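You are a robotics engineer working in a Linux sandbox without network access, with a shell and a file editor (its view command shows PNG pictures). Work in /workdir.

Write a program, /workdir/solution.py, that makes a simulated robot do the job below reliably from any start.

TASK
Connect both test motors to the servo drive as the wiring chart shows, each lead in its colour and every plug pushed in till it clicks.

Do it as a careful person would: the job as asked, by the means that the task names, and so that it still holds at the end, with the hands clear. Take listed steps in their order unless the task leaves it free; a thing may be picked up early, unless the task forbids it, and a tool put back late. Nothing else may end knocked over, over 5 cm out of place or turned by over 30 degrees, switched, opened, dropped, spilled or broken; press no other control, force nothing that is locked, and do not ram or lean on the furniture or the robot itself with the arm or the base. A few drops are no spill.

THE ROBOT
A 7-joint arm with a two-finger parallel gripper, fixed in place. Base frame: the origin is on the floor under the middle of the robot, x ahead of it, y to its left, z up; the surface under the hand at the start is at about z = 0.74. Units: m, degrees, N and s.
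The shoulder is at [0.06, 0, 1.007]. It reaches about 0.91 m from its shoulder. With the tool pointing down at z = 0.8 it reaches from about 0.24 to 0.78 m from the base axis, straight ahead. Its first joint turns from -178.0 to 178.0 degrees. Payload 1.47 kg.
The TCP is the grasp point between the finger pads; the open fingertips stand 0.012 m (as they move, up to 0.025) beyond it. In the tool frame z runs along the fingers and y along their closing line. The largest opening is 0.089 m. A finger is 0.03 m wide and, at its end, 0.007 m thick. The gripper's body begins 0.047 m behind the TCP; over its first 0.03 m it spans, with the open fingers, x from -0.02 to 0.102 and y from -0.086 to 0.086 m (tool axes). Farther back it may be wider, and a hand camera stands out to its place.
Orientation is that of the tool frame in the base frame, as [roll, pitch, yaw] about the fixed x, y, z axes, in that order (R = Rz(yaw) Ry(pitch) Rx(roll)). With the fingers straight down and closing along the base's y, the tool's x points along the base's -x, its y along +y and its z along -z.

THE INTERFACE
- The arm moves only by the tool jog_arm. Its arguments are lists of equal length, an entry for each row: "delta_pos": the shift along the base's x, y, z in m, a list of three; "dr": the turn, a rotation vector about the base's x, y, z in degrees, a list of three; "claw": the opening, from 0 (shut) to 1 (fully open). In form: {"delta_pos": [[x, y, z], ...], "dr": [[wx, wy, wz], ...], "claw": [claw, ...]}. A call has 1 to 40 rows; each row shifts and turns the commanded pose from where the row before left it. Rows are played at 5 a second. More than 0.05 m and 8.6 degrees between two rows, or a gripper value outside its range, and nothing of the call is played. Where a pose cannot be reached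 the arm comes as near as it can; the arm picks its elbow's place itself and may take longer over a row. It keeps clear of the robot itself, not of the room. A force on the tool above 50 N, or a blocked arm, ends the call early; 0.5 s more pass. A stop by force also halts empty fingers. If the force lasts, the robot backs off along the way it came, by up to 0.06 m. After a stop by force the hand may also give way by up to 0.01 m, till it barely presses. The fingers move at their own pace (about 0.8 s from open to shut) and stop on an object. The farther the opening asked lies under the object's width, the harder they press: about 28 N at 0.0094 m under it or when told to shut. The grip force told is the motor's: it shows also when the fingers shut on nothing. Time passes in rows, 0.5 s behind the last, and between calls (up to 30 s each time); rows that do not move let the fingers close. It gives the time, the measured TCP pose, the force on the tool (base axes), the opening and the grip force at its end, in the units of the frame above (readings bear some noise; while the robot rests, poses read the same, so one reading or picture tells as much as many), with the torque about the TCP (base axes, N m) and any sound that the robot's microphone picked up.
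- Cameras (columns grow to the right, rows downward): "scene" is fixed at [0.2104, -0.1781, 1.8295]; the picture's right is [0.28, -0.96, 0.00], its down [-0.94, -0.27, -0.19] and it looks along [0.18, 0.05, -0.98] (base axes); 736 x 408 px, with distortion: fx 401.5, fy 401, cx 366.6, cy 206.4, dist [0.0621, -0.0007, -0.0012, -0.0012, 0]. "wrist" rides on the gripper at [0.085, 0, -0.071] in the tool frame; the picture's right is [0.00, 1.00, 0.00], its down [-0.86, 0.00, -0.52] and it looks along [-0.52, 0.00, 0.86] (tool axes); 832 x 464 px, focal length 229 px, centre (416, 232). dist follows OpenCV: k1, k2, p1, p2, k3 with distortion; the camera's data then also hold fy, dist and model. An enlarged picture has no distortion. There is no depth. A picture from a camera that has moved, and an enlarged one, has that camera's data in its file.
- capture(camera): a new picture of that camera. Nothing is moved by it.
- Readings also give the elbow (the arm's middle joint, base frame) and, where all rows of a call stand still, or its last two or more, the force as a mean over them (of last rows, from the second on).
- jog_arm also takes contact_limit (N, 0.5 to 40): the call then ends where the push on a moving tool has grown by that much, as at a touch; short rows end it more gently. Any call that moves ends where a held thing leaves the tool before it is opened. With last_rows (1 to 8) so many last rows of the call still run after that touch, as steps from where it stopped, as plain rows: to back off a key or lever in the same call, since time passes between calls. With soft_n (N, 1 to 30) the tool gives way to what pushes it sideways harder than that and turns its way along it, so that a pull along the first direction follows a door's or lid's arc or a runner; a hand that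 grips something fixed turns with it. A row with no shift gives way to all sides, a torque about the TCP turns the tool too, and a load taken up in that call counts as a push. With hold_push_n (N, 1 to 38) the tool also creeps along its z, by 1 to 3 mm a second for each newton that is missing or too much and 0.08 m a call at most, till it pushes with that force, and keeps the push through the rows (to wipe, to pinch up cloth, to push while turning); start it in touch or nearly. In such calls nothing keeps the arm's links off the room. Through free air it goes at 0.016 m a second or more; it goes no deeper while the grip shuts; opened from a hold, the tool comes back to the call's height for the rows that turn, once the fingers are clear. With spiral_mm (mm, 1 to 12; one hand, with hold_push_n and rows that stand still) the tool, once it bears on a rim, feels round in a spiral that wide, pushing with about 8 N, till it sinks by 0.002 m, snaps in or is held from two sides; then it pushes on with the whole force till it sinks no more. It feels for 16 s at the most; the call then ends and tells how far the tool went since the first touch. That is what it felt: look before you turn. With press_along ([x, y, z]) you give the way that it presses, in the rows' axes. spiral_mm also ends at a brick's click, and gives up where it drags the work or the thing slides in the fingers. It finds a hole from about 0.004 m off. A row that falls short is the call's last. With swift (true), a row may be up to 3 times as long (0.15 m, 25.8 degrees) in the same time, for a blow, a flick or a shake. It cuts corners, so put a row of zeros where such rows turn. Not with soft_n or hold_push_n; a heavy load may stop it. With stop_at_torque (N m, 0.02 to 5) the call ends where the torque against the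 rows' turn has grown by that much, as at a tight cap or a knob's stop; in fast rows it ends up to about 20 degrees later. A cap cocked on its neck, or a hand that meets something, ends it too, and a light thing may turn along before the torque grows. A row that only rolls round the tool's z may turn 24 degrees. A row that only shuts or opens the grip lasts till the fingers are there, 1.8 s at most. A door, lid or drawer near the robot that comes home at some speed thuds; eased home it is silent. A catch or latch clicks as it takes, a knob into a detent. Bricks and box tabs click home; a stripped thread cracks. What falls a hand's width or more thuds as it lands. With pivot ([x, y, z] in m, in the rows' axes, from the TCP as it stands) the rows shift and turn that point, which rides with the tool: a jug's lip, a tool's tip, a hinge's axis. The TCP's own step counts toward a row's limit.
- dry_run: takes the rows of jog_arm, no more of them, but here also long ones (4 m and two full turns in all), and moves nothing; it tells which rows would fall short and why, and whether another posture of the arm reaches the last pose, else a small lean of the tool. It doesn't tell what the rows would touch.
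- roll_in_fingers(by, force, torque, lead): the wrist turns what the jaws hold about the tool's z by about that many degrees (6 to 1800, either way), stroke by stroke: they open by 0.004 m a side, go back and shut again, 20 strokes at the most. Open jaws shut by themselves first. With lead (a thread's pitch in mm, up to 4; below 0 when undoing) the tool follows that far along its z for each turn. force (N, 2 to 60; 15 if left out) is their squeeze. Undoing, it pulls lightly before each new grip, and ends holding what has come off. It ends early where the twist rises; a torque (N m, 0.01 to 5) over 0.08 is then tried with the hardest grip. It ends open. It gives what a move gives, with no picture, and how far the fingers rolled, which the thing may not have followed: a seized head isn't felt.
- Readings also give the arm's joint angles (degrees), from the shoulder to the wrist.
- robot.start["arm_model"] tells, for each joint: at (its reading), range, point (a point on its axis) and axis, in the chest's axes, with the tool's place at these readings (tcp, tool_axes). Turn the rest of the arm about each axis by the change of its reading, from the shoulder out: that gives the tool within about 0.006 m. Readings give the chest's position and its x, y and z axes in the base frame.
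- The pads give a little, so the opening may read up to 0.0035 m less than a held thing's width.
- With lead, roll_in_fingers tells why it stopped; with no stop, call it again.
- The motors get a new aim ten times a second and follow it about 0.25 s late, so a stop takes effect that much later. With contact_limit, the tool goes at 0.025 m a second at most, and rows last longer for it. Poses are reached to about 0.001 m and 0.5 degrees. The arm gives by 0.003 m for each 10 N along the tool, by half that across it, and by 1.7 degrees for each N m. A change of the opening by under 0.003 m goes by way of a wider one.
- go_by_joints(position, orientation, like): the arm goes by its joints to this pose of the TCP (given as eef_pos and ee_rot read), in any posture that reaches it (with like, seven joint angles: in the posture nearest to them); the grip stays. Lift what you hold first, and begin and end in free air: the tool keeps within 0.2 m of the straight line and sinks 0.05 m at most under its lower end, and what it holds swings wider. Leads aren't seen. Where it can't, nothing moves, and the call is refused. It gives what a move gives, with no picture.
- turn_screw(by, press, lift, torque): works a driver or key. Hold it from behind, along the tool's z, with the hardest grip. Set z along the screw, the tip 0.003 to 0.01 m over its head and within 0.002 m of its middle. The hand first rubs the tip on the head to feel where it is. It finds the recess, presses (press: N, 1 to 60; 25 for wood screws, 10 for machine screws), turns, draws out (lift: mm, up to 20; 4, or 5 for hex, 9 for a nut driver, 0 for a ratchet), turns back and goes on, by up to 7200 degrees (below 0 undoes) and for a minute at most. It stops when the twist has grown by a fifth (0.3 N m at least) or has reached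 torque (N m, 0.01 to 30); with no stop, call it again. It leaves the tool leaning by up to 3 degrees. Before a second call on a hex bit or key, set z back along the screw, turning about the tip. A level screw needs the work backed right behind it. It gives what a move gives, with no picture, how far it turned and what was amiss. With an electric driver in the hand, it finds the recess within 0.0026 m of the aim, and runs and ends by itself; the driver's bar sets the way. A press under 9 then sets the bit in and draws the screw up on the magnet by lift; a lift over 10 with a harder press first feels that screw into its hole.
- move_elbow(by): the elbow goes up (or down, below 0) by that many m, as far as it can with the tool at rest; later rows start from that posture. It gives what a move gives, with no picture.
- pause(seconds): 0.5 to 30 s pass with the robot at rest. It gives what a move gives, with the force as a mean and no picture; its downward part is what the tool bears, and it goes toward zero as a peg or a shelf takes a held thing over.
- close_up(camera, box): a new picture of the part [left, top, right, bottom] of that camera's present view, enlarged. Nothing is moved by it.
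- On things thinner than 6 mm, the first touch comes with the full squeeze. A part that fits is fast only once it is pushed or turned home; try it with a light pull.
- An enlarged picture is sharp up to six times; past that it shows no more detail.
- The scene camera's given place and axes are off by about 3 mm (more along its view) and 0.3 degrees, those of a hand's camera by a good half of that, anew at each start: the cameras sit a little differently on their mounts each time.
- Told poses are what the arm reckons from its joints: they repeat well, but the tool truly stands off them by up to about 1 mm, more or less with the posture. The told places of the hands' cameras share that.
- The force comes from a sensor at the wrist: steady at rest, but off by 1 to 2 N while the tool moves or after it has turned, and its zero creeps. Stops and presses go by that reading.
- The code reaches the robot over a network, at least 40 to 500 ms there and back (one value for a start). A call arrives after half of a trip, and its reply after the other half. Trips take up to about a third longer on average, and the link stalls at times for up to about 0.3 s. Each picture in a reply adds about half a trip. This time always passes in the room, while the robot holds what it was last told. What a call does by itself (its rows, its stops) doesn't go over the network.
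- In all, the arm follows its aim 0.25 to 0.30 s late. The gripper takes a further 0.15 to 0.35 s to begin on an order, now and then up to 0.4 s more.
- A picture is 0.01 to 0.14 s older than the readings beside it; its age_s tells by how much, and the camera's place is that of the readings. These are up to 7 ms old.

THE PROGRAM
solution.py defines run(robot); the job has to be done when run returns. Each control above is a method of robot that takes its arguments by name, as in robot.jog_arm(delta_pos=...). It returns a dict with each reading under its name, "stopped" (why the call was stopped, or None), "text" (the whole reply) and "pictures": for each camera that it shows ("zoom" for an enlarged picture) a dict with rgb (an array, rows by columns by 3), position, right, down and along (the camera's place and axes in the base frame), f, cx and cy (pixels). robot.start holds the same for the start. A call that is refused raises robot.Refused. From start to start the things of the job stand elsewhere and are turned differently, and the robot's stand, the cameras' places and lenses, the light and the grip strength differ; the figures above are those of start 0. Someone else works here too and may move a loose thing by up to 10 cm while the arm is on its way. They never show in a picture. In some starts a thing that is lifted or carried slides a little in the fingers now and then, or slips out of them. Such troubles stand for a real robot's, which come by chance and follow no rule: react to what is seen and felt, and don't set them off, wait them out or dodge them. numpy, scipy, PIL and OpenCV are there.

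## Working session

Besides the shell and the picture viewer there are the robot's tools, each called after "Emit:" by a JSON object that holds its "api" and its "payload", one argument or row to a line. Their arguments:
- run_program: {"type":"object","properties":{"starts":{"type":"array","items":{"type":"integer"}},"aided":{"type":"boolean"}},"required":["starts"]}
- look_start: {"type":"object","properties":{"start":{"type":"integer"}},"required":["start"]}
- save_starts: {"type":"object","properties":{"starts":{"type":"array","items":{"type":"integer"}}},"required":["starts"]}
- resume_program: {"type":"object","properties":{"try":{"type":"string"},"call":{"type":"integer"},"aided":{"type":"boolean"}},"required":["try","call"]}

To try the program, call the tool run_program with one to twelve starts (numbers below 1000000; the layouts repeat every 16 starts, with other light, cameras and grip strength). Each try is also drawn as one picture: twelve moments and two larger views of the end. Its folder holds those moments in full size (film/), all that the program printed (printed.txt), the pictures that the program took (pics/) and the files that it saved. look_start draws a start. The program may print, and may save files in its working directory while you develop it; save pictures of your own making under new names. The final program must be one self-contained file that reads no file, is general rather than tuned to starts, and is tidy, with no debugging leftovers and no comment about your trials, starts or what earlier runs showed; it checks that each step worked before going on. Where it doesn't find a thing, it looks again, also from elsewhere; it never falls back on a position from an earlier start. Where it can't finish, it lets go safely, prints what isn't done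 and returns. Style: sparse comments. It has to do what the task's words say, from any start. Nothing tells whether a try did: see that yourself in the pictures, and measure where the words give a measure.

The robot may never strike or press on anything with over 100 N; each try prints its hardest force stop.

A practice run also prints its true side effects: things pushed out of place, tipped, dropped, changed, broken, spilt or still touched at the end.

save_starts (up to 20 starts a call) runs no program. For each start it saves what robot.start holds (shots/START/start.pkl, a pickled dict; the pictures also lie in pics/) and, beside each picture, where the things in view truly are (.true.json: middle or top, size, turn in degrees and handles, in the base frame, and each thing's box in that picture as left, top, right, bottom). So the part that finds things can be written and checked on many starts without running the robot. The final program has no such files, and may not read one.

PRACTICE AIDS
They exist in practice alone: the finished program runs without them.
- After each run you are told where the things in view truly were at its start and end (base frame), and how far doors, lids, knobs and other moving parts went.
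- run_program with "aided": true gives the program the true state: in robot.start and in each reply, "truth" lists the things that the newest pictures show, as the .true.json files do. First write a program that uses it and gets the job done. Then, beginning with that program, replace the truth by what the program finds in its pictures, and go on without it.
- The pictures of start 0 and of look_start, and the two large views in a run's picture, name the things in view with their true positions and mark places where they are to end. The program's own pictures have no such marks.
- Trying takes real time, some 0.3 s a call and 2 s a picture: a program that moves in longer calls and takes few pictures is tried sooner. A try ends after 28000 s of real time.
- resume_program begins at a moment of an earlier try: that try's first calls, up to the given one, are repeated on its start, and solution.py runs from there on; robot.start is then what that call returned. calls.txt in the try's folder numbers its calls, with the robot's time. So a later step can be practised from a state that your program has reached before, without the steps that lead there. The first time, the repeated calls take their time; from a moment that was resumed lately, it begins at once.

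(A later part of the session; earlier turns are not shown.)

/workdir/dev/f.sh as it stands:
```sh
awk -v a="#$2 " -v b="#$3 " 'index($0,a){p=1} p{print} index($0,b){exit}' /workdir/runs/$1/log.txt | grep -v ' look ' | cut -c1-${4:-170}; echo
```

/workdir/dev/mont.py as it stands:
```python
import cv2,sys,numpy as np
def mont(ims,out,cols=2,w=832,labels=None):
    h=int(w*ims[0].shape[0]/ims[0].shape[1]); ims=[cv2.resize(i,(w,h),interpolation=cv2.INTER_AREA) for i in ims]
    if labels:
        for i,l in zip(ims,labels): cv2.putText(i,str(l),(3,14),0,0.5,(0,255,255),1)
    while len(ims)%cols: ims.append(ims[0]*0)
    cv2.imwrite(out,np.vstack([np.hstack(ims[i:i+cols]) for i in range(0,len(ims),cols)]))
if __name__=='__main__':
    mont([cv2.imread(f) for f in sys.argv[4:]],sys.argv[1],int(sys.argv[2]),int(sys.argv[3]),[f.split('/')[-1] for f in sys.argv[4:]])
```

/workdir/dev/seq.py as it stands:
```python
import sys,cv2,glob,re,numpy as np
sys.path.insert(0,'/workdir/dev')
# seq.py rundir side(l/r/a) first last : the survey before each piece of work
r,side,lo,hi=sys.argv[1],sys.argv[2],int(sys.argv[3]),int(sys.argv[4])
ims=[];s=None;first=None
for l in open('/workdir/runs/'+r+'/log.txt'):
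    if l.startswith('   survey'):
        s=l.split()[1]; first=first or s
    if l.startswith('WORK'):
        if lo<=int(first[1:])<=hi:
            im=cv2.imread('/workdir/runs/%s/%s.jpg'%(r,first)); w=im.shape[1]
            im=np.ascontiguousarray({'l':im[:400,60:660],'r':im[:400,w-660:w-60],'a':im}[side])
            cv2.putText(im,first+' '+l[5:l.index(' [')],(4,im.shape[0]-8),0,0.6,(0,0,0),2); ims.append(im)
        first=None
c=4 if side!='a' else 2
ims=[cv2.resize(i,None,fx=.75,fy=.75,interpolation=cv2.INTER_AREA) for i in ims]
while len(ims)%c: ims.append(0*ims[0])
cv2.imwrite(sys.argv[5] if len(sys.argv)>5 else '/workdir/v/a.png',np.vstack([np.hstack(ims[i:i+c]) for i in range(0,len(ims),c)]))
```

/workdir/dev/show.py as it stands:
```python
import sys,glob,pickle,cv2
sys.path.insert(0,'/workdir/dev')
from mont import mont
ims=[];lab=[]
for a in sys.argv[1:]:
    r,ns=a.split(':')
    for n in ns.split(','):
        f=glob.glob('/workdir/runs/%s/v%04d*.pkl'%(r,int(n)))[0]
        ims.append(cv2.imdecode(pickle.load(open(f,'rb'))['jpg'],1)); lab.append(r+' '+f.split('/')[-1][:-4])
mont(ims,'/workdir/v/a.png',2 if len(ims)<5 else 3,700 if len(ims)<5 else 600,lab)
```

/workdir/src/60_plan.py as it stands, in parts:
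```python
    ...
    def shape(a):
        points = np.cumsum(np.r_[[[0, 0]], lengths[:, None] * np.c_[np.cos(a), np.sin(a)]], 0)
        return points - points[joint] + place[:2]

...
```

Emit:
{"api": "run_program", "payload": {
  "starts": [57,63,68,50,58,67,49,55]
}}

```text
start 57: the program ran to its end; ended at 778 s after 427 calls; force stops 0; side effects: none; picture: runs/019_start57/film.png
truly, at the start (base frame, m): purple brake lead middle [0.14, 0.37, 0.743]; purple plug middle [0.186, 0.485, 0.746], turned -41.0 degrees; purple plug middle [0.247, 0.433, 0.746], turned -41.0 degrees; orange power lead middle [0.023, 0.548, 0.744]; orange plug middle [0.11, 0.636, 0.748], turned -64.0 degrees; orange plug middle [0.146, 0.564, 0.748], turned -64.0 degrees; green encoder lead middle [0.319, 0.336, 0.743]; green plug middle [0.334, 0.459, 0.746], turned -26.0 degrees; green plug middle [0.406, 0.424, 0.746], turned -26.0 degrees; orange power lead middle [0.37, 0.241, 0.744]; orange plug middle [0.415, 0.358, 0.748], turned -36.0 degrees; orange plug middle [0.472, 0.307, 0.748], turned -41.0 degrees; green encoder lead middle [0.604, 0.042, 0.745]; green plug middle [0.628, 0.158, 0.747], turned -33.0 degrees; green plug middle [0.7, 0.127, 0.746], turned -30.0 degrees; purple brake lead middle [0.531, 0.099, 0.745]
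truly, at the end (base frame, m): purple brake lead middle [0.213, 0.515, 0.77]; purple plug middle [0.248, 0.633, 0.782], turned -45.0 degrees; purple plug middle [0.361, 0.52, 0.782], turned -45.0 degrees; orange power lead middle [0.236, 0.507, 0.768]; orange plug middle [0.213, 0.668, 0.782], turned -43.0 degrees; orange plug middle [0.396, 0.485, 0.782], turned -47.0 degrees; green encoder lead middle [0.283, 0.448, 0.764]; green plug middle [0.284, 0.597, 0.782], turned -42.0 degrees; green plug middle [0.431, 0.45, 0.782], turned -45.0 degrees; orange power lead middle [0.466, 0.265, 0.765]; orange plug middle [0.467, 0.414, 0.782], turned -44.0 degrees; orange plug middle [0.615, 0.266, 0.782], turned -46.0 degrees; green encoder lead middle [0.525, 0.219, 0.769]; green plug middle [0.502, 0.379, 0.782], turned -45.0 degrees; green plug middle [0.686, 0.195, 0.782], turned -45.0 degrees; purple brake lead middle [0.519, 0.208, 0.763]
All twelve plugs have clicked in as the chart shows.

start 63: the program ran to its end; ended at 3506 s after 1988 calls; force stops 0; side effects: none; picture: runs/019_start63/film.png
truly, at the start (base frame, m): purple brake lead middle [0.346, 0.193, 0.744]; purple plug middle [0.471, 0.2, 0.747], turned -106.0 degrees; purple plug middle [0.447, 0.12, 0.746], turned -108.0 degrees; orange power lead middle [0.398, 0.247, 0.746]; orange plug middle [0.493, 0.325, 0.748], turned -69.0 degrees; orange plug middle [0.522, 0.25, 0.748], turned -69.0 degrees; green encoder lead middle [0.409, -0.02, 0.743]; green plug middle [0.512, 0.048, 0.746], turned -75.0 degrees; green plug middle [0.533, -0.029, 0.746], turned -75.0 degrees; orange power lead middle [0.342, -0.105, 0.746]; orange plug middle [0.461, -0.07, 0.749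], turned -92.0 degrees; orange plug middle [0.456, -0.151, 0.748], turned -93.0 degrees; green encoder lead middle [0.391, -0.431, 0.743]; green plug middle [0.504, -0.381, 0.746], turned -85.0 degrees; green plug middle [0.512, -0.46, 0.746], turned -85.0 degrees; purple brake lead middle [0.362, -0.28, 0.743]
truly, at the end (base frame, m): purple brake lead middle [0.48, 0.083, 0.761]; purple plug middle [0.468, 0.079, 0.748], turned 165.0 degrees; purple plug middle [0.572, 0.063, 0.783], turned -91.0 degrees; orange power lead middle [0.477, 0.152, 0.766]; orange plug middle [0.573, 0.271, 0.782], turned -88.0 degrees; orange plug middle [0.571, 0.014, 0.782], turned -93.0 degrees; green encoder lead middle [0.469, 0.057, 0.765]; green plug middle [0.573, 0.172, 0.781], turned -89.0 degrees; green plug middle [0.573, -0.038, 0.782], turned -90.0 degrees; orange power lead middle [0.467, -0.192, 0.766]; orange plug middle [0.573, -0.088, 0.782], turned -90.0 degrees; orange plug middle [0.573, -0.297, 0.782], turned -91.0 degrees; green encoder lead middle [0.475, -0.268, 0.771]; green plug middle [0.573, -0.138, 0.782], turned -90.0 degrees; green plug middle [0.573, -0.398, 0.782], turned -90.0 degrees; purple brake lead middle [0.462, -0.267, 0.762]
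Not plugged in: left BRK.

start 68: the program ran to its end; ended at 702 s after 368 calls; force stops 0; side effects: none; picture: runs/019_start68/film.png
truly, at the start (base frame, m): purple brake lead middle [0.125, 0.609, 0.749]; purple plug middle [0.232, 0.668, 0.746], turned -81.0 degrees; purple plug middle [0.245, 0.589, 0.746], turned -81.0 degrees; orange power lead middle [0.113, 0.429, 0.744]; orange plug middle [0.115, 0.552, 0.748], turned -20.0 degrees; orange plug middle [0.19, 0.525, 0.748], turned -20.0 degrees; green encoder lead middle [0.238, 0.47, 0.743]; green plug middle [0.333, 0.558, 0.746], turned -74.0 degrees; green plug middle [0.354, 0.481, 0.746], turned -74.0 degrees; orange power lead middle [0.376, 0.334, 0.744]; orange plug middle [0.421, 0.449, 0.748], turned -40.0 degrees; orange plug middle [0.482, 0.397, 0.748], turned -40.0 degrees; green encoder lead middle [0.487, 0.169, 0.745]; green plug middle [0.597, 0.227, 0.746], turned -80.0 degrees; green plug middle [0.609, 0.148, 0.746], turned -80.0 degrees; purple brake lead middle [0.444, 0.198, 0.744]
truly, at the end (base frame, m): purple brake lead middle [0.225, 0.57, 0.763]; purple plug middle [0.248, 0.704, 0.782], turned -45.0 degrees; purple plug middle [0.361, 0.591, 0.782], turned -45.0 degrees; orange power lead middle [0.235, 0.578, 0.773]; orange plug middle [0.213, 0.739, 0.782], turned -44.0 degrees; orange plug middle [0.396, 0.556, 0.782], turned -46.0 degrees; green encoder lead middle [0.289, 0.515, 0.762]; green plug middle [0.283, 0.669, 0.782], turned -45.0 degrees; green plug middle [0.431, 0.52, 0.782], turned -45.0 degrees; orange power lead middle [0.463, 0.34, 0.764]; orange plug middle [0.467, 0.485, 0.782], turned -44.0 degrees; orange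 plug middle [0.615, 0.336, 0.782], turned -46.0 degrees; green encoder lead middle [0.53, 0.288, 0.77]; green plug middle [0.503, 0.449, 0.782], turned -43.0 degrees; green plug middle [0.686, 0.266, 0.781], turned -47.0 degrees; purple brake lead middle [0.518, 0.317, 0.77]
All twelve plugs have clicked in as the chart shows.

start 50: the program ran to its end; ended at 763 s after 425 calls; force stops 0; side effects: none; picture: runs/019_start50/film.png
truly, at the start (base frame, m): purple brake lead middle [0.306, -0.044, 0.743]; purple plug middle [0.405, 0.031, 0.746], turned -72.0 degrees; purple plug middle [0.431, -0.045, 0.746], turned -72.0 degrees; orange power lead middle [0.284, 0.186, 0.744]; orange plug middle [0.399, 0.231, 0.748], turned -88.0 degrees; orange plug middle [0.402, 0.151, 0.748], turned -88.0 degrees; green encoder lead middle [0.409, -0.002, 0.747]; green plug middle [0.529, -0.007, 0.746], turned -109.0 degrees; green plug middle [0.503, -0.083, 0.746], turned -109.0 degrees; orange power lead middle [0.364, -0.235, 0.744]; orange plug middle [0.459, -0.156, 0.748], turned -69.0 degrees; orange plug middle [0.488, -0.231, 0.748], turned -69.0 degrees; green encoder lead middle [0.416, -0.413, 0.744]; green plug middle [0.54, -0.423, 0.746], turned -113.0 degrees; green plug middle [0.508, -0.497, 0.746], turned -115.0 degrees; purple brake lead middle [0.327, -0.364, 0.743]
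truly, at the end (base frame, m): purple brake lead middle [0.462, 0.092, 0.762]; purple plug middle [0.573, 0.172, 0.782], turned -89.0 degrees; purple plug middle [0.573, 0.012, 0.782], turned -90.0 degrees; orange power lead middle [0.476, 0.092, 0.77]; orange plug middle [0.573, 0.222, 0.782], turned -89.0 degrees; orange plug middle [0.573, -0.037, 0.782], turned -91.0 degrees; green encoder lead middle [0.468, 0.019, 0.763]; green plug middle [0.573, 0.122, 0.782], turned -89.0 degrees; green plug middle [0.573, -0.088, 0.782], turned -91.0 degrees; orange power lead middle [0.467, -0.24, 0.762]; orange plug middle [0.573, -0.138, 0.782], turned -89.0 degrees; orange plug middle [0.572, -0.347, 0.781], turned -92.0 degrees; green encoder lead middle [0.474, -0.323, 0.769]; green plug middle [0.572, -0.189, 0.782], turned -87.0 degrees; purple brake lead middle [0.462, -0.317, 0.763]; purple plug middle [0.573, -0.238, 0.781], turned -89.0 degrees
All twelve plugs have clicked in as the chart shows.

start 58: the program ran to its end; ended at 559 s after 333 calls; force stops 0; side effects: none; picture: runs/019_start58/film.png
truly, at the start (base frame, m): purple brake lead middle [0.293, 0.158, 0.743]; purple plug middle [0.411, 0.199, 0.746], turned -90.0 degrees; purple plug middle [0.411, 0.119, 0.746], turned -90.0 degrees; orange power lead middle [0.35, 0.374, 0.744]; orange plug middle [0.463, 0.423, 0.748], turned -85.0 degrees; orange plug middle [0.469, 0.344, 0.748], turned -85.0 degrees; green encoder lead middle [0.39, 0.164, 0.746]; green plug middle [0.511, 0.174, 0.746], turned -104.0 degrees; green plug middle [0.491, 0.096, 0.746], turned -104.0 degrees; orange power lead middle [0.411, -0.046, 0.745]; orange plug middle [0.524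, 0.005, 0.748], turned -85.0 degrees; orange plug middle [0.531, -0.075, 0.748], turned -85.0 degrees; green encoder lead middle [0.367, -0.389, 0.743]; green plug middle [0.445, -0.292, 0.746], turned -57.0 degrees; green plug middle [0.488, -0.36, 0.746], turned -57.0 degrees; purple brake lead middle [0.317, -0.118, 0.743]
truly, at the end (base frame, m): purple brake lead middle [0.462, 0.243, 0.761]; purple plug middle [0.573, 0.322, 0.781], turned -90.0 degrees; purple plug middle [0.573, 0.162, 0.782], turned -90.0 degrees; orange power lead middle [0.476, 0.243, 0.769]; orange plug middle [0.573, 0.372, 0.782], turned -89.0 degrees; orange plug middle [0.573, 0.113, 0.782], turned -91.0 degrees; green encoder lead middle [0.469, 0.169, 0.762]; green plug middle [0.573, 0.272, 0.782], turned -90.0 degrees; green plug middle [0.573, 0.062, 0.782], turned -90.0 degrees; orange power lead middle [0.468, -0.106, 0.765]; orange plug middle [0.572, 0.011, 0.782], turned -86.0 degrees; orange plug middle [0.573, -0.198, 0.781], turned -89.0 degrees; green encoder lead middle [0.475, -0.167, 0.769]; green plug middle [0.573, -0.038, 0.782], turned -89.0 degrees; green plug middle [0.573, -0.297, 0.781], turned -91.0 degrees; purple brake lead middle [0.465, -0.154, 0.765]
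All twelve plugs have clicked in as the chart shows.

start 67: the program ran to its end; ended at 539 s after 321 calls; force stops 0; side effects: none; picture: runs/019_start67/film.png
truly, at the start (base frame, m): purple brake lead middle [0.376, 0.158, 0.743]; purple plug middle [0.49, 0.209, 0.746], turned -85.0 degrees; purple plug middle [0.497, 0.13, 0.746], turned -85.0 degrees; orange power lead middle [0.395, 0.369, 0.744]; orange plug middle [0.516, 0.393, 0.748], turned -98.0 degrees; orange plug middle [0.505, 0.314, 0.748], turned -98.0 degrees; green encoder lead middle [0.404, 0.065, 0.743]; green plug middle [0.526, 0.095, 0.746], turned -94.0 degrees; green plug middle [0.517, 0.019, 0.746], turned -95.0 degrees; orange power lead middle [0.383, -0.016, 0.746]; orange plug middle [0.502, -0.042, 0.748], turned -120.0 degrees; orange plug middle [0.471, -0.102, 0.748], turned -117.0 degrees; green encoder lead middle [0.4, -0.373, 0.743]; green plug middle [0.504, -0.306, 0.746], turned -76.0 degrees; green plug middle [0.524, -0.383, 0.746], turned -76.0 degrees; purple brake lead middle [0.361, -0.178, 0.743]
truly, at the end (base frame, m): purple brake lead middle [0.462, 0.2, 0.763]; purple plug middle [0.573, 0.272, 0.782], turned -90.0 degrees; purple plug middle [0.573, 0.112, 0.782], turned -90.0 degrees; orange power lead middle [0.477, 0.187, 0.764]; orange plug middle [0.573, 0.322, 0.782], turned -88.0 degrees; orange plug middle [0.573, 0.063, 0.782], turned -91.0 degrees; green encoder lead middle [0.474, 0.136, 0.769]; green plug middle [0.573, 0.222, 0.782], turned -90.0 degrees; green plug middle [0.573, 0.012, 0.782], turned -91.0 degrees; orange power lead middle [0.467, -0.143, 0.766]; orange plug middle [0.573, -0.038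, 0.782], turned -89.0 degrees; orange plug middle [0.573, -0.248, 0.782], turned -91.0 degrees; green encoder lead middle [0.475, -0.218, 0.771]; green plug middle [0.573, -0.088, 0.782], turned -89.0 degrees; green plug middle [0.573, -0.348, 0.782], turned -90.0 degrees; purple brake lead middle [0.461, -0.214, 0.762]
All twelve plugs have clicked in as the chart shows.

start 49: the program ran to its end; ended at 1081 s after 608 calls; force stops 0; side effects: none; picture: runs/019_start49/film.png
truly, at the start (base frame, m): purple brake lead middle [0.093, 0.535, 0.743]; purple plug middle [0.193, 0.609, 0.746], turned -73.0 degrees; purple plug middle [0.217, 0.532, 0.746], turned -73.0 degrees; orange power lead middle [0.005, 0.651, 0.744]; orange plug middle [0.108, 0.719, 0.748], turned -76.0 degrees; orange plug middle [0.128, 0.641, 0.748], turned -76.0 degrees; green encoder lead middle [0.239, 0.356, 0.744]; green plug middle [0.3, 0.467, 0.746], turned -48.0 degrees; green plug middle [0.354, 0.4, 0.747], turned -49.0 degrees; orange power lead middle [0.296, 0.321, 0.745]; orange plug middle [0.402, 0.387, 0.748], turned -77.0 degrees; orange plug middle [0.418, 0.309, 0.748], turned -77.0 degrees; green encoder lead middle [0.445, 0.076, 0.743]; green plug middle [0.521, 0.175, 0.746], turned -55.0 degrees; green plug middle [0.564, 0.108, 0.746], turned -57.0 degrees; purple brake lead middle [0.484, 0.176, 0.744]
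truly, at the end (base frame, m): purple brake lead middle [0.178, 0.551, 0.768]; purple plug middle [0.212, 0.669, 0.782], turned -45.0 degrees; purple plug middle [0.325, 0.556, 0.782], turned -45.0 degrees; orange power lead middle [0.2, 0.543, 0.767]; orange plug middle [0.177, 0.703, 0.782], turned -43.0 degrees; orange plug middle [0.36, 0.521, 0.782], turned -47.0 degrees; green encoder lead middle [0.252, 0.482, 0.763]; green plug middle [0.248, 0.633, 0.782], turned -44.0 degrees; green plug middle [0.396, 0.484, 0.781], turned -44.0 degrees; orange power lead middle [0.43, 0.3, 0.765]; orange plug middle [0.432, 0.449, 0.782], turned -45.0 degrees; orange plug middle [0.579, 0.301, 0.782], turned -47.0 degrees; green encoder lead middle [0.491, 0.253, 0.769]; green plug middle [0.467, 0.414, 0.782], turned -44.0 degrees; green plug middle [0.651, 0.231, 0.782], turned -46.0 degrees; purple brake lead middle [0.48, 0.243, 0.763]
All twelve plugs have clicked in as the chart shows.

start 55: the program ran to its end; ended at 594 s after 358 calls; force stops 0; side effects: none; picture: runs/019_start55/film.png
truly, at the start (base frame, m): purple brake lead middle [0.411, -0.003, 0.744]; purple plug middle [0.52, 0.043, 0.746], turned -88.0 degrees; purple plug middle [0.537, -0.031, 0.746], turned -88.0 degrees; orange power lead middle [0.397, 0.215, 0.744]; orange plug middle [0.516, 0.245, 0.748], turned -95.0 degrees; orange plug middle [0.51, 0.166, 0.748], turned -95.0 degrees; green encoder lead middle [0.42, -0.024, 0.743]; green plug middle [0.544, -0.001, 0.746], turned -99.0 degrees; green plug middle [0.528, -0.079, 0.746], turned -96.0 degrees; orange power lead middle [0.407, -0.124, 0.744]; orange plug middle [0.53, -0.132, 0.748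], turned -113.0 degrees; orange plug middle [0.499, -0.206, 0.748], turned -113.0 degrees; green encoder lead middle [0.424, -0.534, 0.743]; green plug middle [0.516, -0.45, 0.746], turned -66.0 degrees; green plug middle [0.548, -0.523, 0.746], turned -66.0 degrees; purple brake lead middle [0.309, -0.239, 0.743]
truly, at the end (base frame, m): purple brake lead middle [0.466, 0.071, 0.764]; purple plug middle [0.573, 0.172, 0.782], turned -89.0 degrees; purple plug middle [0.573, 0.012, 0.782], turned -90.0 degrees; orange power lead middle [0.475, 0.093, 0.771]; orange plug middle [0.573, 0.222, 0.782], turned -89.0 degrees; orange plug middle [0.573, -0.037, 0.782], turned -91.0 degrees; green encoder lead middle [0.47, 0.033, 0.764]; green plug middle [0.573, 0.122, 0.782], turned -90.0 degrees; green plug middle [0.573, -0.087, 0.782], turned -91.0 degrees; orange power lead middle [0.467, -0.242, 0.766]; orange plug middle [0.573, -0.138, 0.782], turned -90.0 degrees; orange plug middle [0.573, -0.348, 0.782], turned -90.0 degrees; green encoder lead middle [0.475, -0.318, 0.771]; green plug middle [0.573, -0.188, 0.782], turned -89.0 degrees; green plug middle [0.572, -0.448, 0.782], turned -90.0 degrees; purple brake lead middle [0.461, -0.315, 0.762]
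All twelve plugs have clicked in as the chart shows.
```

```bash
cd /workdir; python3 dev/sum.py 19 | cut -c1-1500; python3 dev/seq.py 019_start63 l 0 760
```

```text
start49 OK #608 surveys 37  P:X6 P:rBRK O:rPWR P:lBRK P:X1 G:lENC G:X3(pull s0160) G:X3 O:X4(pull s0212) <<s0212 #228 its cable is no longer where it was seen.>> O:X4(pull s0238) <<s0238 #251 the fingers closed to 0.0 mm on its cable.>> O:X4(pull s0264) <<s0264 #277 the fingers closed to 0.0 mm on its cable.>> O:X4(pull s0290) <<s0290 #303 the fingers closed to 0.0 mm on its cable.>> O:X4(pull s0316) <<s0316 #329 the fingers closed to 0.0 mm on its cable.>> G:rENC G:X5(back #374) O:X2 O:lPWR(skew #420) O:X4 <<s0450 #456 it is no longer where it was seen.>> O:X4(pull s0476) <<s0476 #492 the fingers closed to 0.0 mm on its cable.>> O:X4 <<s0502 #510 it is no longer where it was seen.>> O:X4(pull s0519) O:X4(pull s0551) O:X4
start50 OK #425 surveys 19  G:lENC G:X3 P:X1(slide #81)(back #83) P:lBRK O:X4 O:rPWR P:X6(slide #171)(back #173) G:X5 G:rENC(skew #209) O:X2 O:lPWR P:rBRK(pull s0279) P:rBRK(pull s0304) P:rBRK(pull s0330) P:rBRK(pull s0356) P:rBRK(slide #399)(back #401)
start55 OK #358 surveys 17  P:rBRK P:X6(back #62)(miss#71) O:rPWR O:X4 G:rENC G:X3 G:X5(slide #172) <<s0165 #173 the fingers could not get alongside it.>> G:lENC P:X1 O:X2 O:lPWR P:lBRK G:X5(pull s0300) G:X5(slide #332)(back #334)
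start57 OK #427 surveys 19  P:X6 O:rPWR O:X4 G:rENC G:X5(pull s0116) G:X5(pull s0141) G:X3 G:lENC P:lBRK P:X1(slide #245) O:X2 O:lPWR(skew #281) G:X5 <<s0307 #314 the fingers met something on their way down.>> G:X5(pull s0323) P:rBRK(slide #355) G:X5(pull s0370) G:X5
start58 OK #333 surveys 14  O:rPWR O:X4 P:rBRK(slide #81) G:rENC G:X5 P:X6(pull s0138) P:X6(slide #176) G:X3 G:lENC P:X1(back #246) P:lBRK O:X2 O:lPWR
start63 FAIL #1988 surveys 253  P:X1 P:lBRK(slide #61) <<s0053 #63 the fingers closed to 6.0 mm.>> P:lBRK(pull s0074) P:X6 P:rBRK O:rPWR O:X4 G:X5 G:rENC(skew #211) O:lPWR G:X3 G:lENC(pull s0279) G:lENC P:lBRK(slide #341)(rest #350) <<s0333 #359 it has shifted too far in the fingers.>> O:X2(pull s0373) O:X2(pull s0412) P:lBRK <<s0452 #459 it is no longer where it was seen.>> P:lBRK(pull s0472) <<s0472 #486 the fingers closed to 0.0 mm on its cable.>> O:X2(slide #518)(back #520) P:lBRK <<s0538 #544 it is no longer where it was seen.>> P:lBRK(pull s0564) P:lBRK <<s0620 #626 it is no longer where it was seen.>> P:lBRK(pull s0658) <<s0658 #672 the fingers closed to 0.0 mm on its cable.>> P:lBRK <<s0693 #699 it is no longer where it was seen.>> P:lBRK(pull s0731) P:lBRK <<s0782 #789 it is no longer where it was seen.>> P:lBRK(pull s0807) <<s0807 #821 the fingers closed to 0.0 mm on its cable.>> P:lBRK <<s0842 #849 it is no longer where it was seen.>> P:lBRK(pull s0867) P:lBRK <<s0905 #912 it is no longer where it was seen.>> P:lBRK(pull s0930)(snag #954) P:lBRK <<s0972 #979 it is no longer where it was seen.>> P:lBRK(pull s0997) P:lBRK <<s1037 #1043 it is no longer where it was seen.>> P:lBRK(pull s1075) <<s1075 #1091 the fingers closed to 0.0 mm on its cable.>> P:lBRK <<s1112 #1119 it is no longer where it was seen.>> P:lBRK(pull s1137) <<s1137 #1152 the fingers closed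 to 0.0 mm on its cable.>> P:lBRK <<s1187 #1193 it is no longer where it was seen.>> P:lBRK(pull s1225) P:lBRK <<
start67 OK #321 surveys 13  P:X6 P:rBRK O:rPWR O:X4 G:X5(slide #123) G:rENC G:lENC G:X3 P:lBRK(pull s0203) P:lBRK P:X1 O:X2 O:lPWR
start68 OK #368 surveys 17  P:X6 P:rBRK(slide #60) O:rPWR O:X4 G:X5 G:X3 G:lENC G:rENC(skew #185) O:X2 P:lBRK P:X1(pull s0255) P:X1(back #288) O:lPWR(pull s0303) O:lPWR(skew #338)
```

View /workdir/v/a.png

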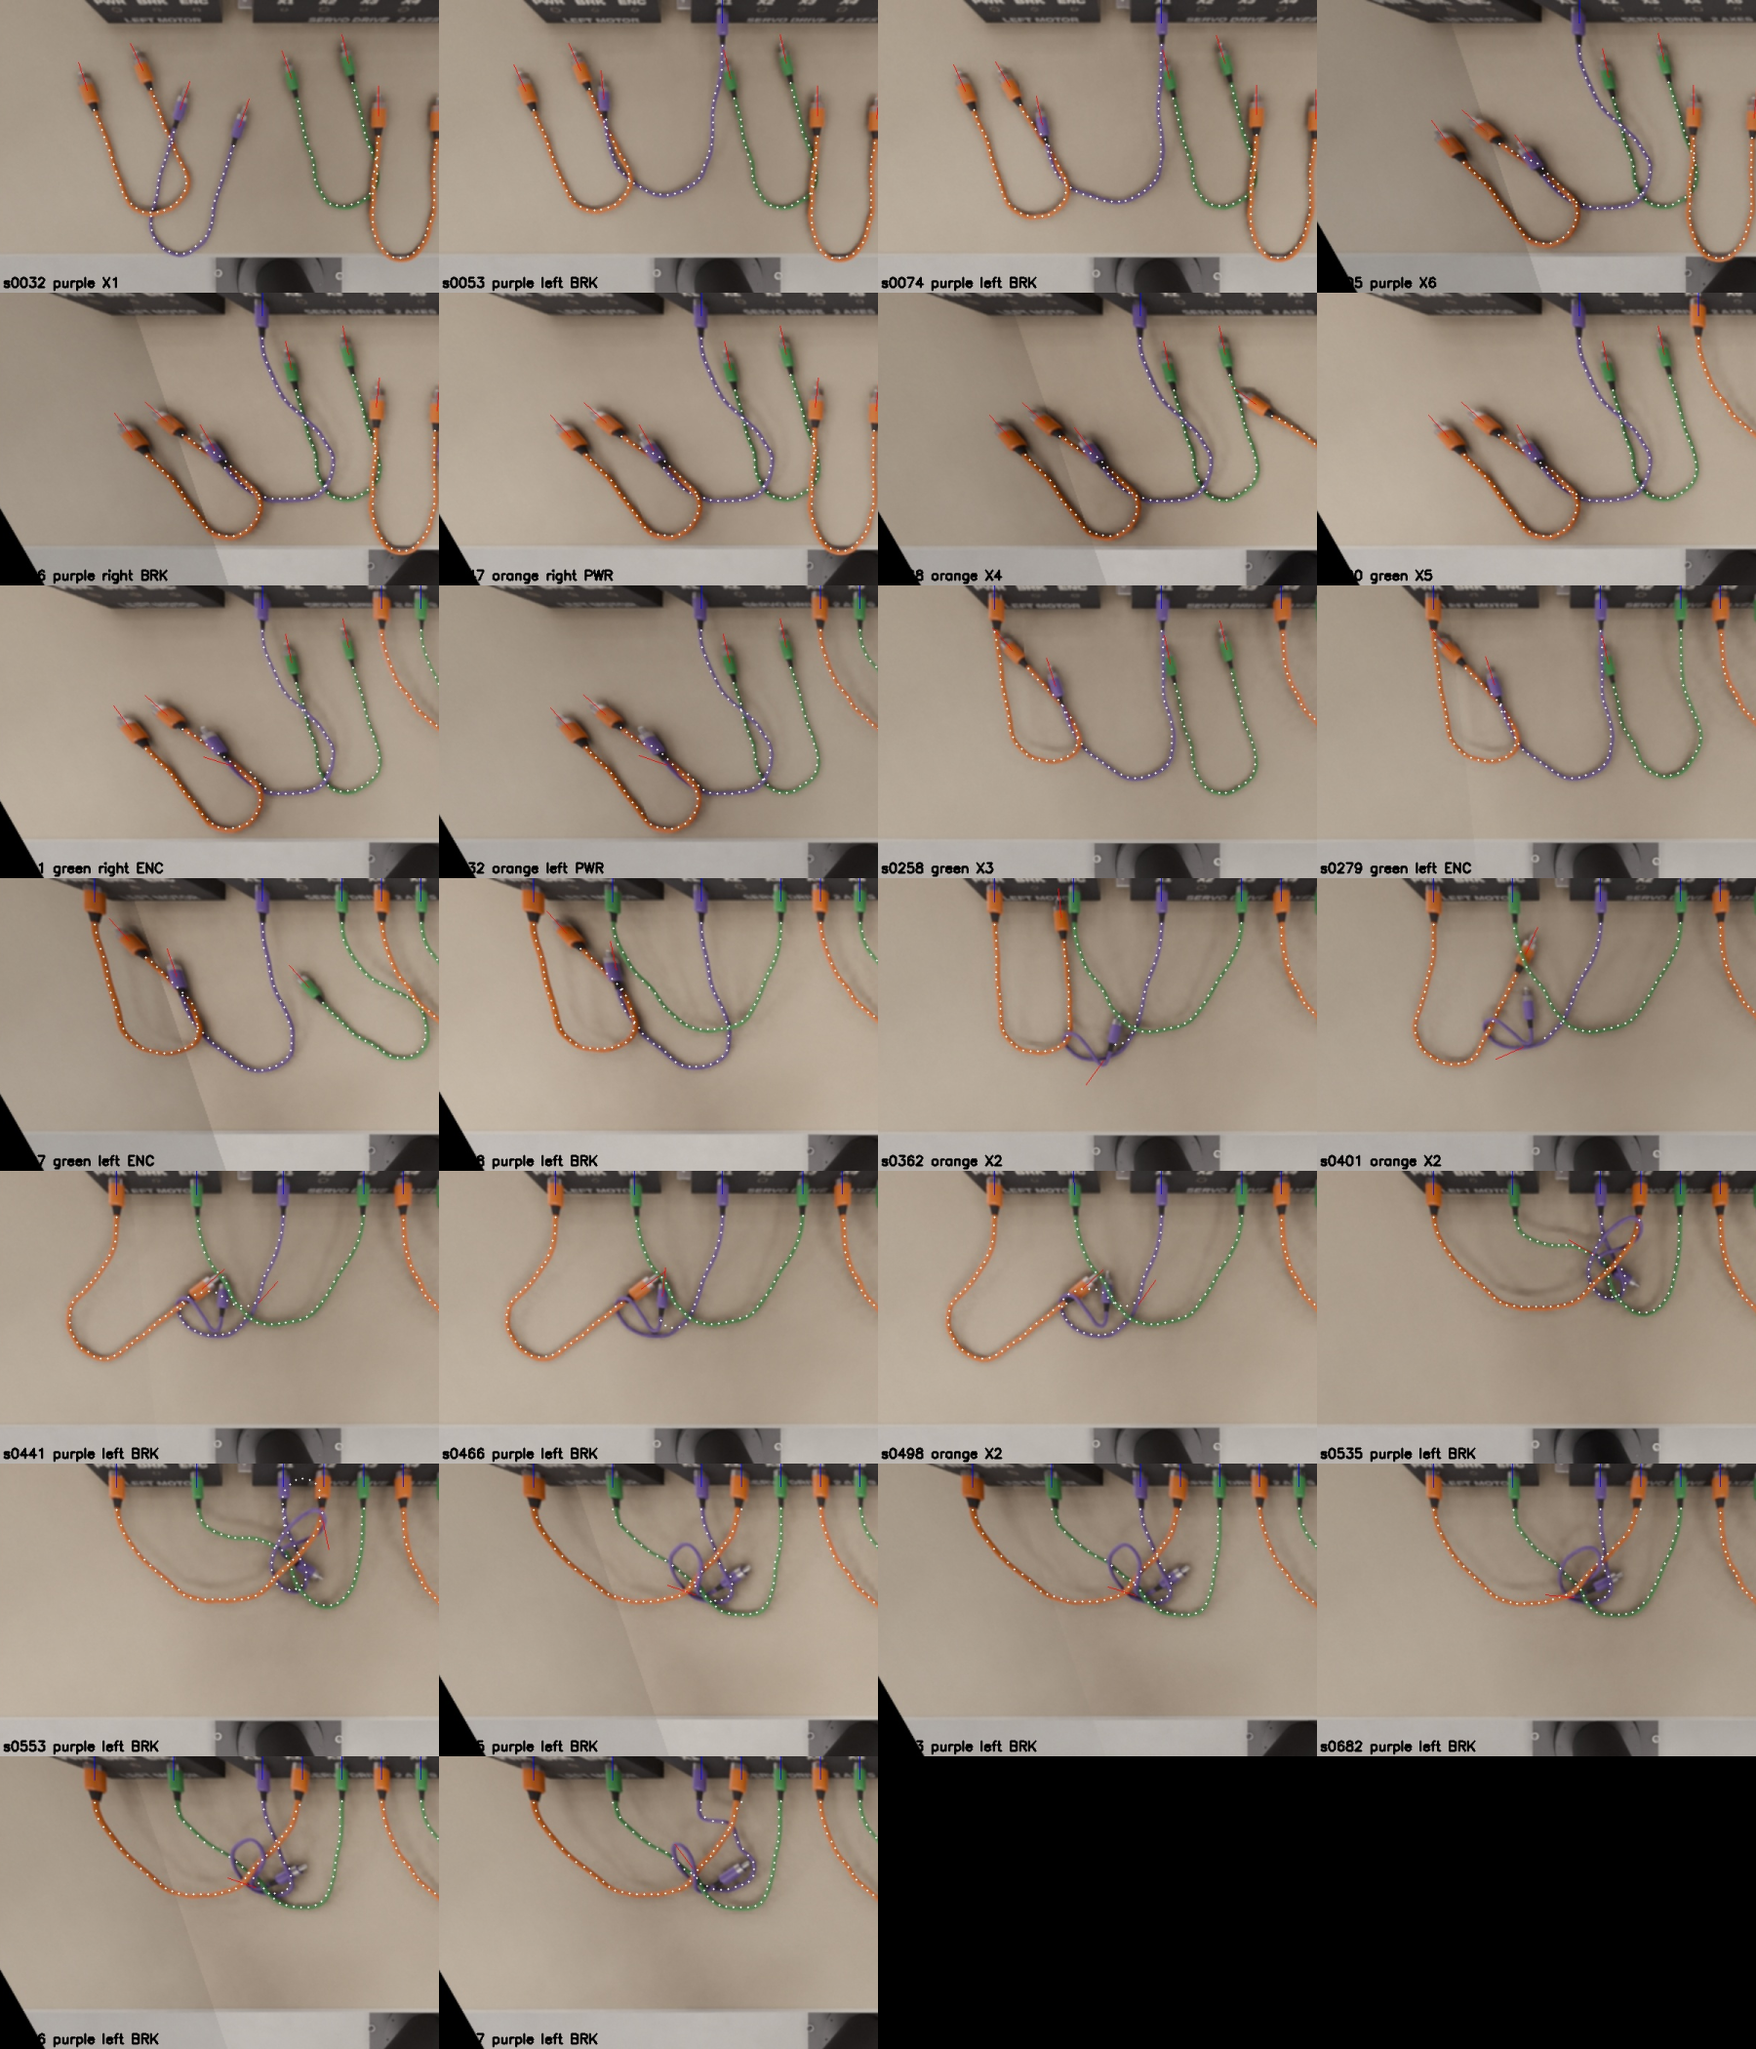

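```bash
cd /workdir && bash dev/f.sh 019_start63 57 64 150; bash dev/f.sh 019_start63 337 351 150; python3 dev/show.py 019_start63:55,58,335,338,348 019_start49:214,217,228,247
```

```text
    #57 jog t 88.4 [0.4778, 0.2192, 0.8347] F [0.0, -0.2, -0.1] w 0.0208 J [-38, 30, 70, 124, -38, 51, -131] 
   examine [-0.1068, 0.2835, 0.7482] 3.7 -1.3 score 0.82 
   room -0.006 -0.0095 True [0.0, 0.0, 1.0]
   room -0.003 -0.0089 True [0.0, 0.0, 1.0]
   room -0.01 -0.0098 True [0.0, 0.0, 1.0]
   room -0.014 -0.0117 True [0.0, 0.0, 1.0]
   room -0.021 -0.0133 True [0.0, 0.0, 1.0]
   room 0.004 -0.0069 True [0.0, 0.0, 1.0]
   room -0.027 -0.0141 True [0.0, 0.0, 1.0]
   room 0.014 -0.0042 True [0.0, 0.0, 1.0]
   room 0.025 -0.0022 True [0.0, 0.0, 1.0]
   room 0.037 0.002 True [0.0, 0.0, 1.0]
   room 0.048 0.0068 True [0.0, 0.0, 1.0]
    #59 jog t 90.0 [0.5321, 0.2237, 0.8347] F [0.2, -0.4, 0.0] w 0.0036 J [-29, 37, 62, 112, -40, 55, -131] 
    #60 jog t 93.5 [0.5319, 0.2239, 0.7671] F [-0.1, 0.1, 0.1] w 0.0036 J [-24, 43, 54, 113, -47, 49, -127] 6.0
    #61 jog t 94.7 [0.5319, 0.2239, 0.7671] F [0.0, -0.1, 0.4] w 0.0204 J [-24, 43, 54, 113, -47, 49, -127] 
   slide 0.054
    #62 jog t 99.2 [0.4791, 0.2194, 0.767] F [0.3, -0.2, -0.4] w 0.0204 J [-29, 37, 57, 124, -46, 43, -123] 5.0
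    #63 jog t 100.7 [0.4792, 0.2194, 0.767] F [0.5, -0.2, -0.2] w 0.006 J [-29, 37, 57, 124, -46, 43, -123] 
PRINT The plug for left BRK: the fingers closed to 6.0 mm.
TROUBLE the fingers closed to 6.0 mm
    #64 jog t 101.5 [0.4791, 0.2197, 0.7679] F [0.3, -0.1, 0.2] w 0.006 J [-29, 36, 57, 124, -46, 43, -123] 6.0

    #337 jog t 586.1 [0.4867, 0.206, 0.8343] F [0.3, -0.2, 0.3] w 0.0208 J [-41, 33, 71, 123, -40, 52, -137] 
   examine [-0.0982, 0.2703, 0.7481] 16.8 -2.3 score 0.8 
   room -0.006 -0.0092 True [0.0, 0.0, 1.0]
   room -0.003 -0.0088 True [0.0, 0.0, 1.0]
   room -0.01 -0.0099 True [0.0, 0.0, 1.0]
   room -0.014 -0.0121 True [0.0, 0.0, 1.0]
   room -0.021 -0.0131 True [0.0, 0.0, 1.0]
   room 0.004 -0.0075 True [0.0, 0.0, 1.0]
   room -0.027 -0.0136 True [0.0, 0.0, 1.0]
   room 0.014 -0.0047 True [0.0, 0.0, 1.0]
   room 0.025 -0.0017 True [0.0, 0.0, 1.0]
   room 0.037 0.0049 True [0.0, 0.0, 1.0]
   room 0.048 0.0113 True [0.0, 0.0, 1.0]
    #339 jog t 587.8 [0.5281, 0.2171, 0.8343] F [0.3, -0.2, 0.4] w 0.0127 J [-33, 39, 66, 113, -43, 57, -142] 
    #340 jog t 591.3 [0.5281, 0.2173, 0.7668] F [0.1, 0.0, -0.2] w 0.0127 J [-27, 45, 57, 114, -50, 50, -138] 6.0
    #341 jog t 592.5 [0.5281, 0.2174, 0.7668] F [0.1, 0.0, 0.1] w 0.0208 J [-27, 45, 57, 114, -50, 50, -138] 
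   slide 0.043
    #342 jog t 596.2 [0.4871, 0.2059, 0.7666] F [0.5, 0.1, 0.0] w 0.0208 J [-33, 40, 60, 123, -50, 46, -136] 5.0
    #343 jog t 597.5 [0.4872, 0.206, 0.7666] F [0.5, 0.2, -0.3] w 0.0127 J [-33, 40, 60, 123, -50, 46, -136] 
    #344 jog t 600.5 [0.4873, 0.2056, 0.8249] F [0.6, 0.1, -0.8] w 0.0127 J [-40, 34, 70, 123, -42, 51, -141] 7.0
    #345 dry every row is in reach
    #346 jog t 603.7 [0.544, 0.2223, 0.8246] F [-0.1, -0.1, -0.3] w 0.0127 J [-28, 37, 59, 112, -43, 52, -126] 10.0
    #347 jog t 605.5 [0.5445, 0.2224, 0.8007] F [0.5, 0.0, 0.0] w 0.0127 J [-26, 39, 57, 112, -45, 50, -124] 10.0
   inhand [-0.0476, 0.2852, 0.7733] 0.1 11.8 score 0.78 
   held moved [-0.008, -0.0003, -0.0088] -2.0628 9.4287
    #349 jog t 609.2 [0.5438, 0.2226, 0.8251] F [0.5, -0.5, -0.1] w 0.0127 J [-28, 38, 60, 112, -43, 53, -126] 
    #350 dry every row is in reach
   rest [-0.1975, 0.2062, 0.7465] 30.113 0.7
    #351 jog t 617.1 [0.3877, 0.1413, 0.8256] F [0.8, 0.6, 0.4] w 0.0127 J [-82, 30, 102, 149, -45, 44, -144] 10.0
Traceback (most recent call last):
  File "/workdir/dev/show.py", line 8, in <module>
    f=glob.glob('/workdir/runs/%s/v%04d*.pkl'%(r,int(n)))[0]
      ~~~~~~~~~~~~~~~~~~~~~~~~~~~~~~~~~~~~~~~~~~~~~~~~~~~^^^
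IndexError: list index out of range
```

View /workdir/v/a.png

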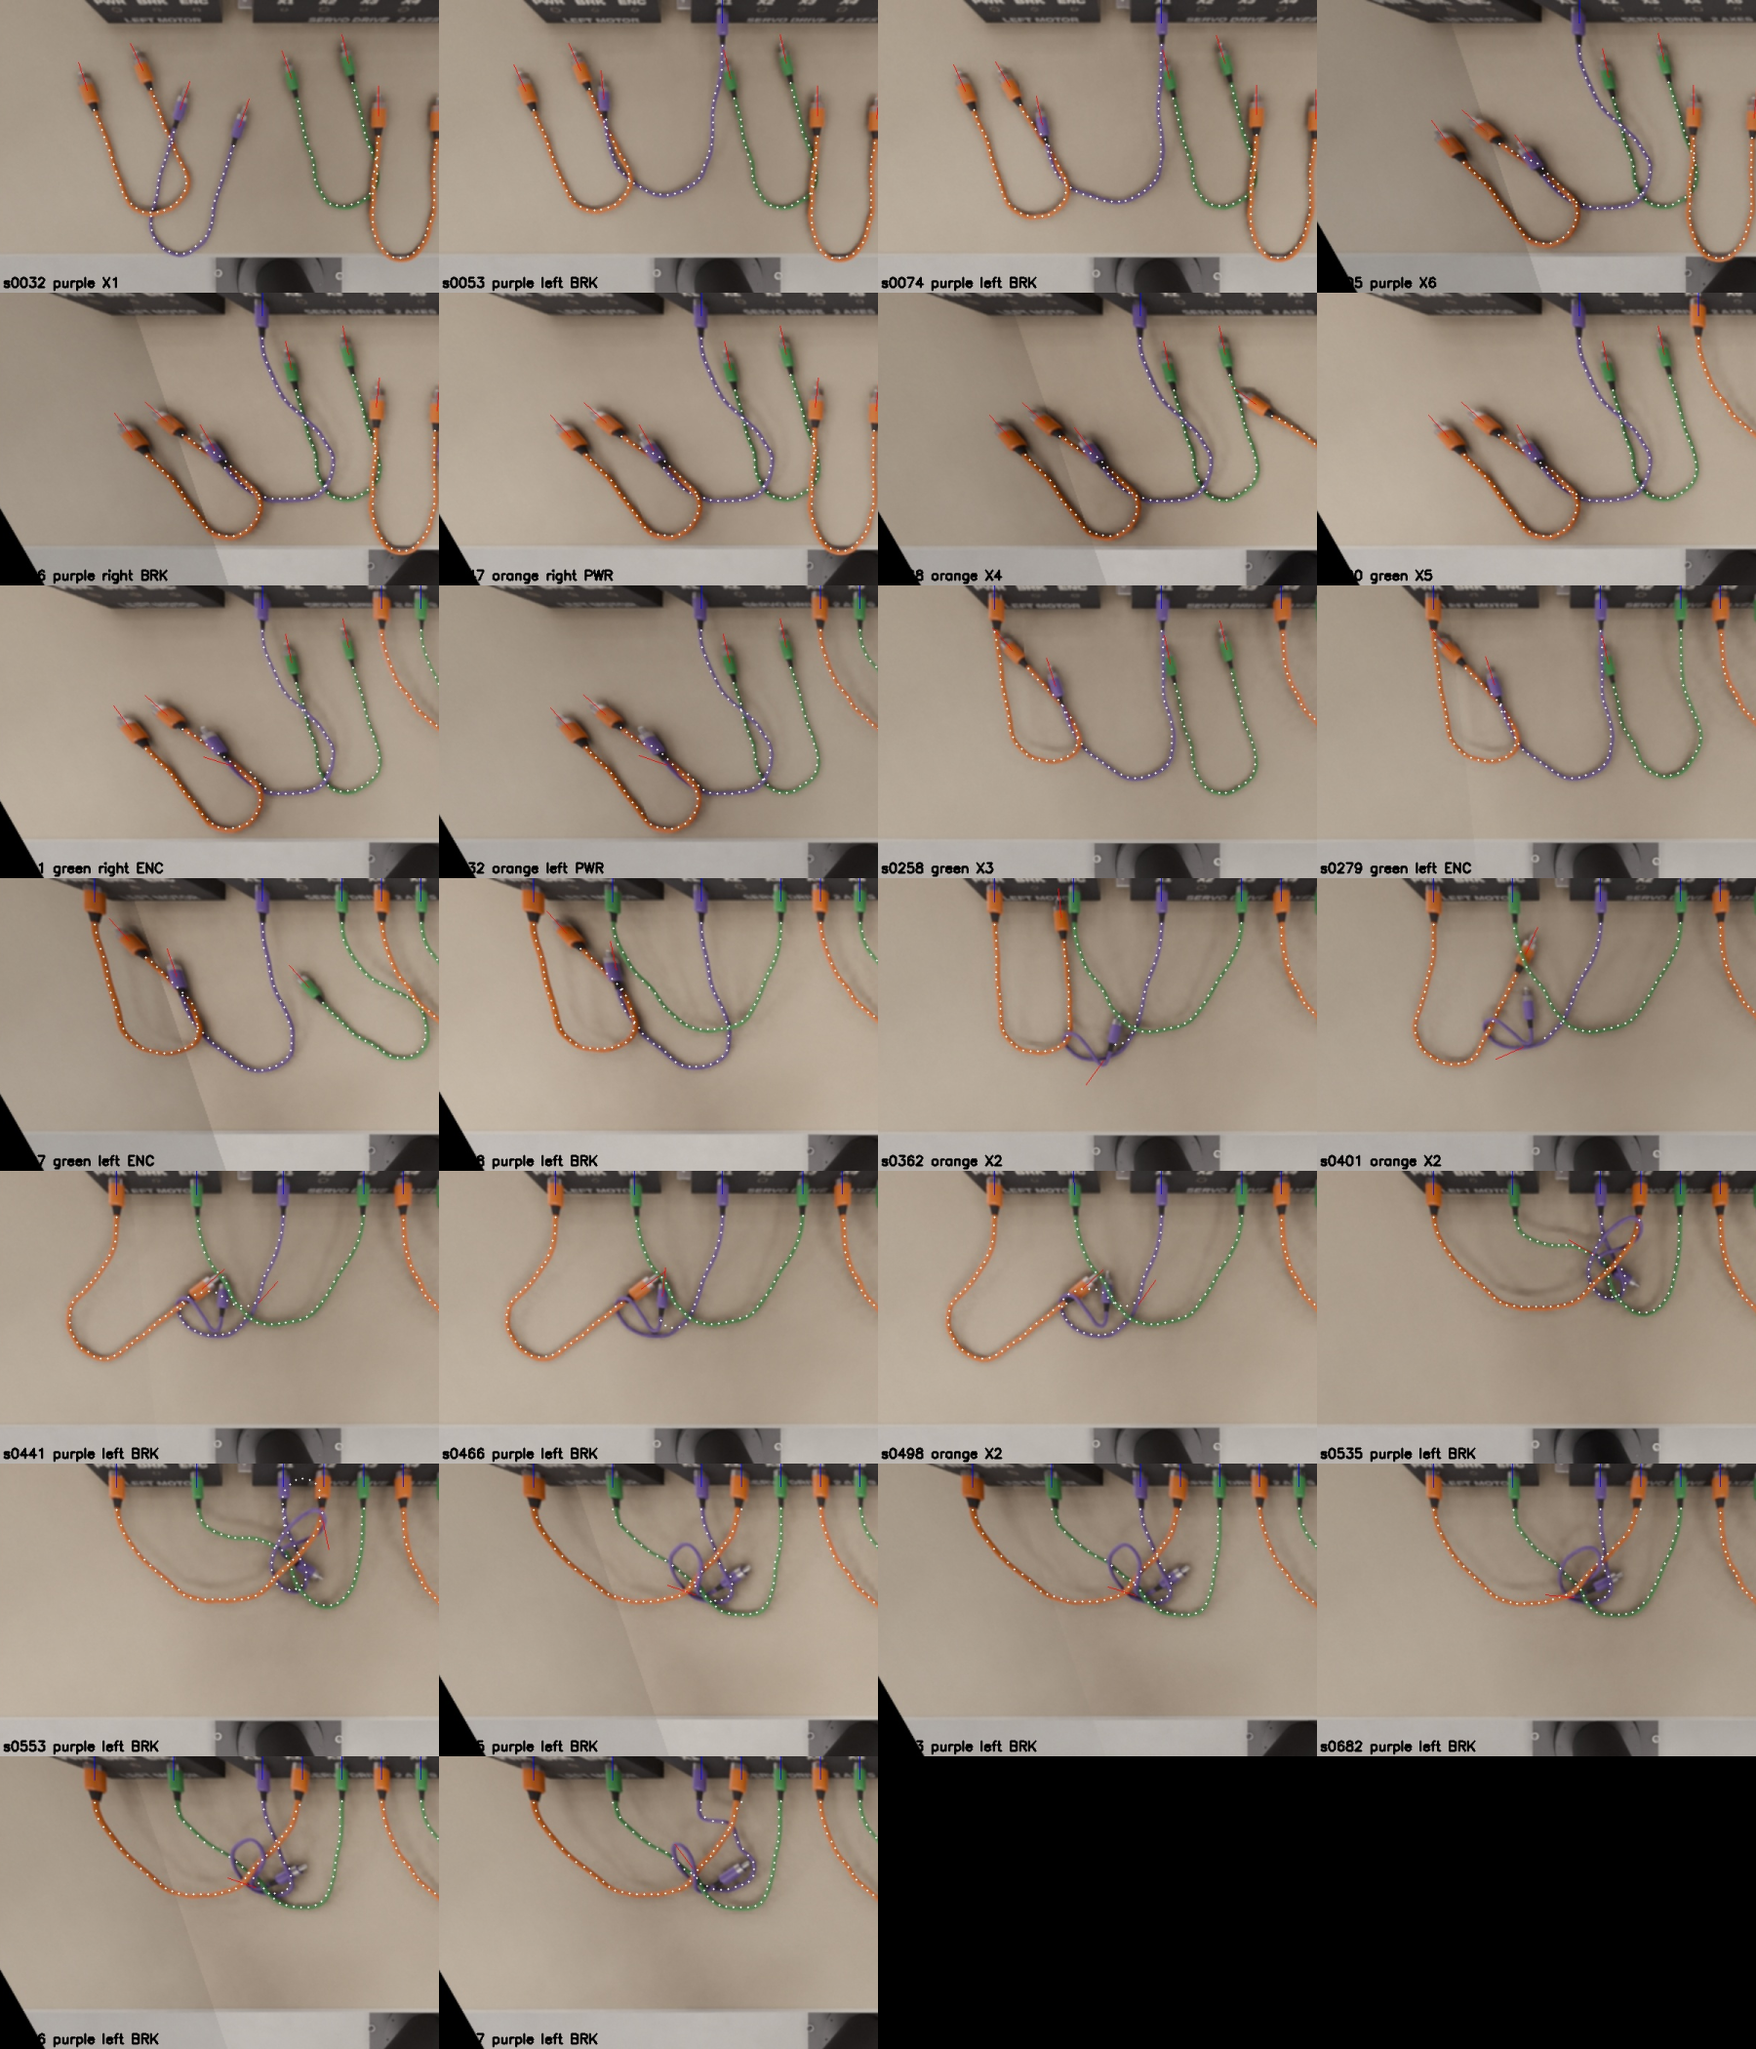

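```bash
cd /workdir && sed -i "s|f=glob.glob('/workdir/runs/%s/v%04d\*.pkl'%(r,int(n)))\[0\]|f=min(glob.glob('/workdir/runs/%s/v*.pkl'%r),key=lambda f:abs(int(f.split('/')[-1][1:5])-int(n)))|" dev/show.py && python3 dev/show.py 019_start63:55,335,348 019_start49:217,228,247 && python3 dev/seq.py 019_start49 a 180 240 v/b.png && python3 -c "
import cv2,numpy as np
a=cv2.imread('v/a.png');b=cv2.imread('v/b.png');b=cv2.resize(b,(a.shape[1],b.shape[0]*a.shape[1]//b.shape[1]))
cv2.imwrite('v/a.png',np.vstack([a,b[:b.shape[0]//2]]))"; grep "^   pull\|^   pinch" runs/019_start49/log.txt | head -12
```

```text
   pull 0.0239 [-0.1465, -0.0236, 0.743] -74.8519 [-0.0498, 0.0418, 0.0] -1.4391 4 0.003 0.0211 361.2477
   pinch -0.0015 -0.1346 0.006
   pull 0.0134 [-0.063, -0.0358, 0.743] 52.1607 [-0.1363, -0.0496, 0.0] 22.9104 5 0.0017 0.0363 839.5758
   pull 0.0129 [-0.1032, -0.0532, 0.743] 47.3764 [-0.0958, -0.0803, 0.0] 16.4218 7 -0.0008 0.0211 942.7825
   pinch 0.012 0.0324 0.0782
   pull 0.0051 [-0.0727, -0.0167, 0.743] 46.7147 [-0.1363, -0.0496, 0.0] 23.2795 5 -0.0084 0.0251 672.366
   pinch 0.0095 0.1215 0.014
   pull 0.0029 [-0.1032, -0.0532, 0.743] 49.6719 [-0.0958, -0.0803, 0.0] 16.3005 7 -0.0108 0.0209 943.3793
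   pinch 0.0125 -0.0027 0.0808
   pull -0.0049 [-0.0727, -0.0167, 0.743] 46.7077 [-0.1363, -0.0496, 0.0] 23.2708 5 -0.0184 0.0264 672.7441
   pinch 0.0106 0.1249 0.014
   pull -0.0641 [-0.0877, -0.0152, 0.743] 49.1029 [-0.1111, -0.0932, 0.0] 7.1799 7 -0.0211 0.0358 1377.0042
```

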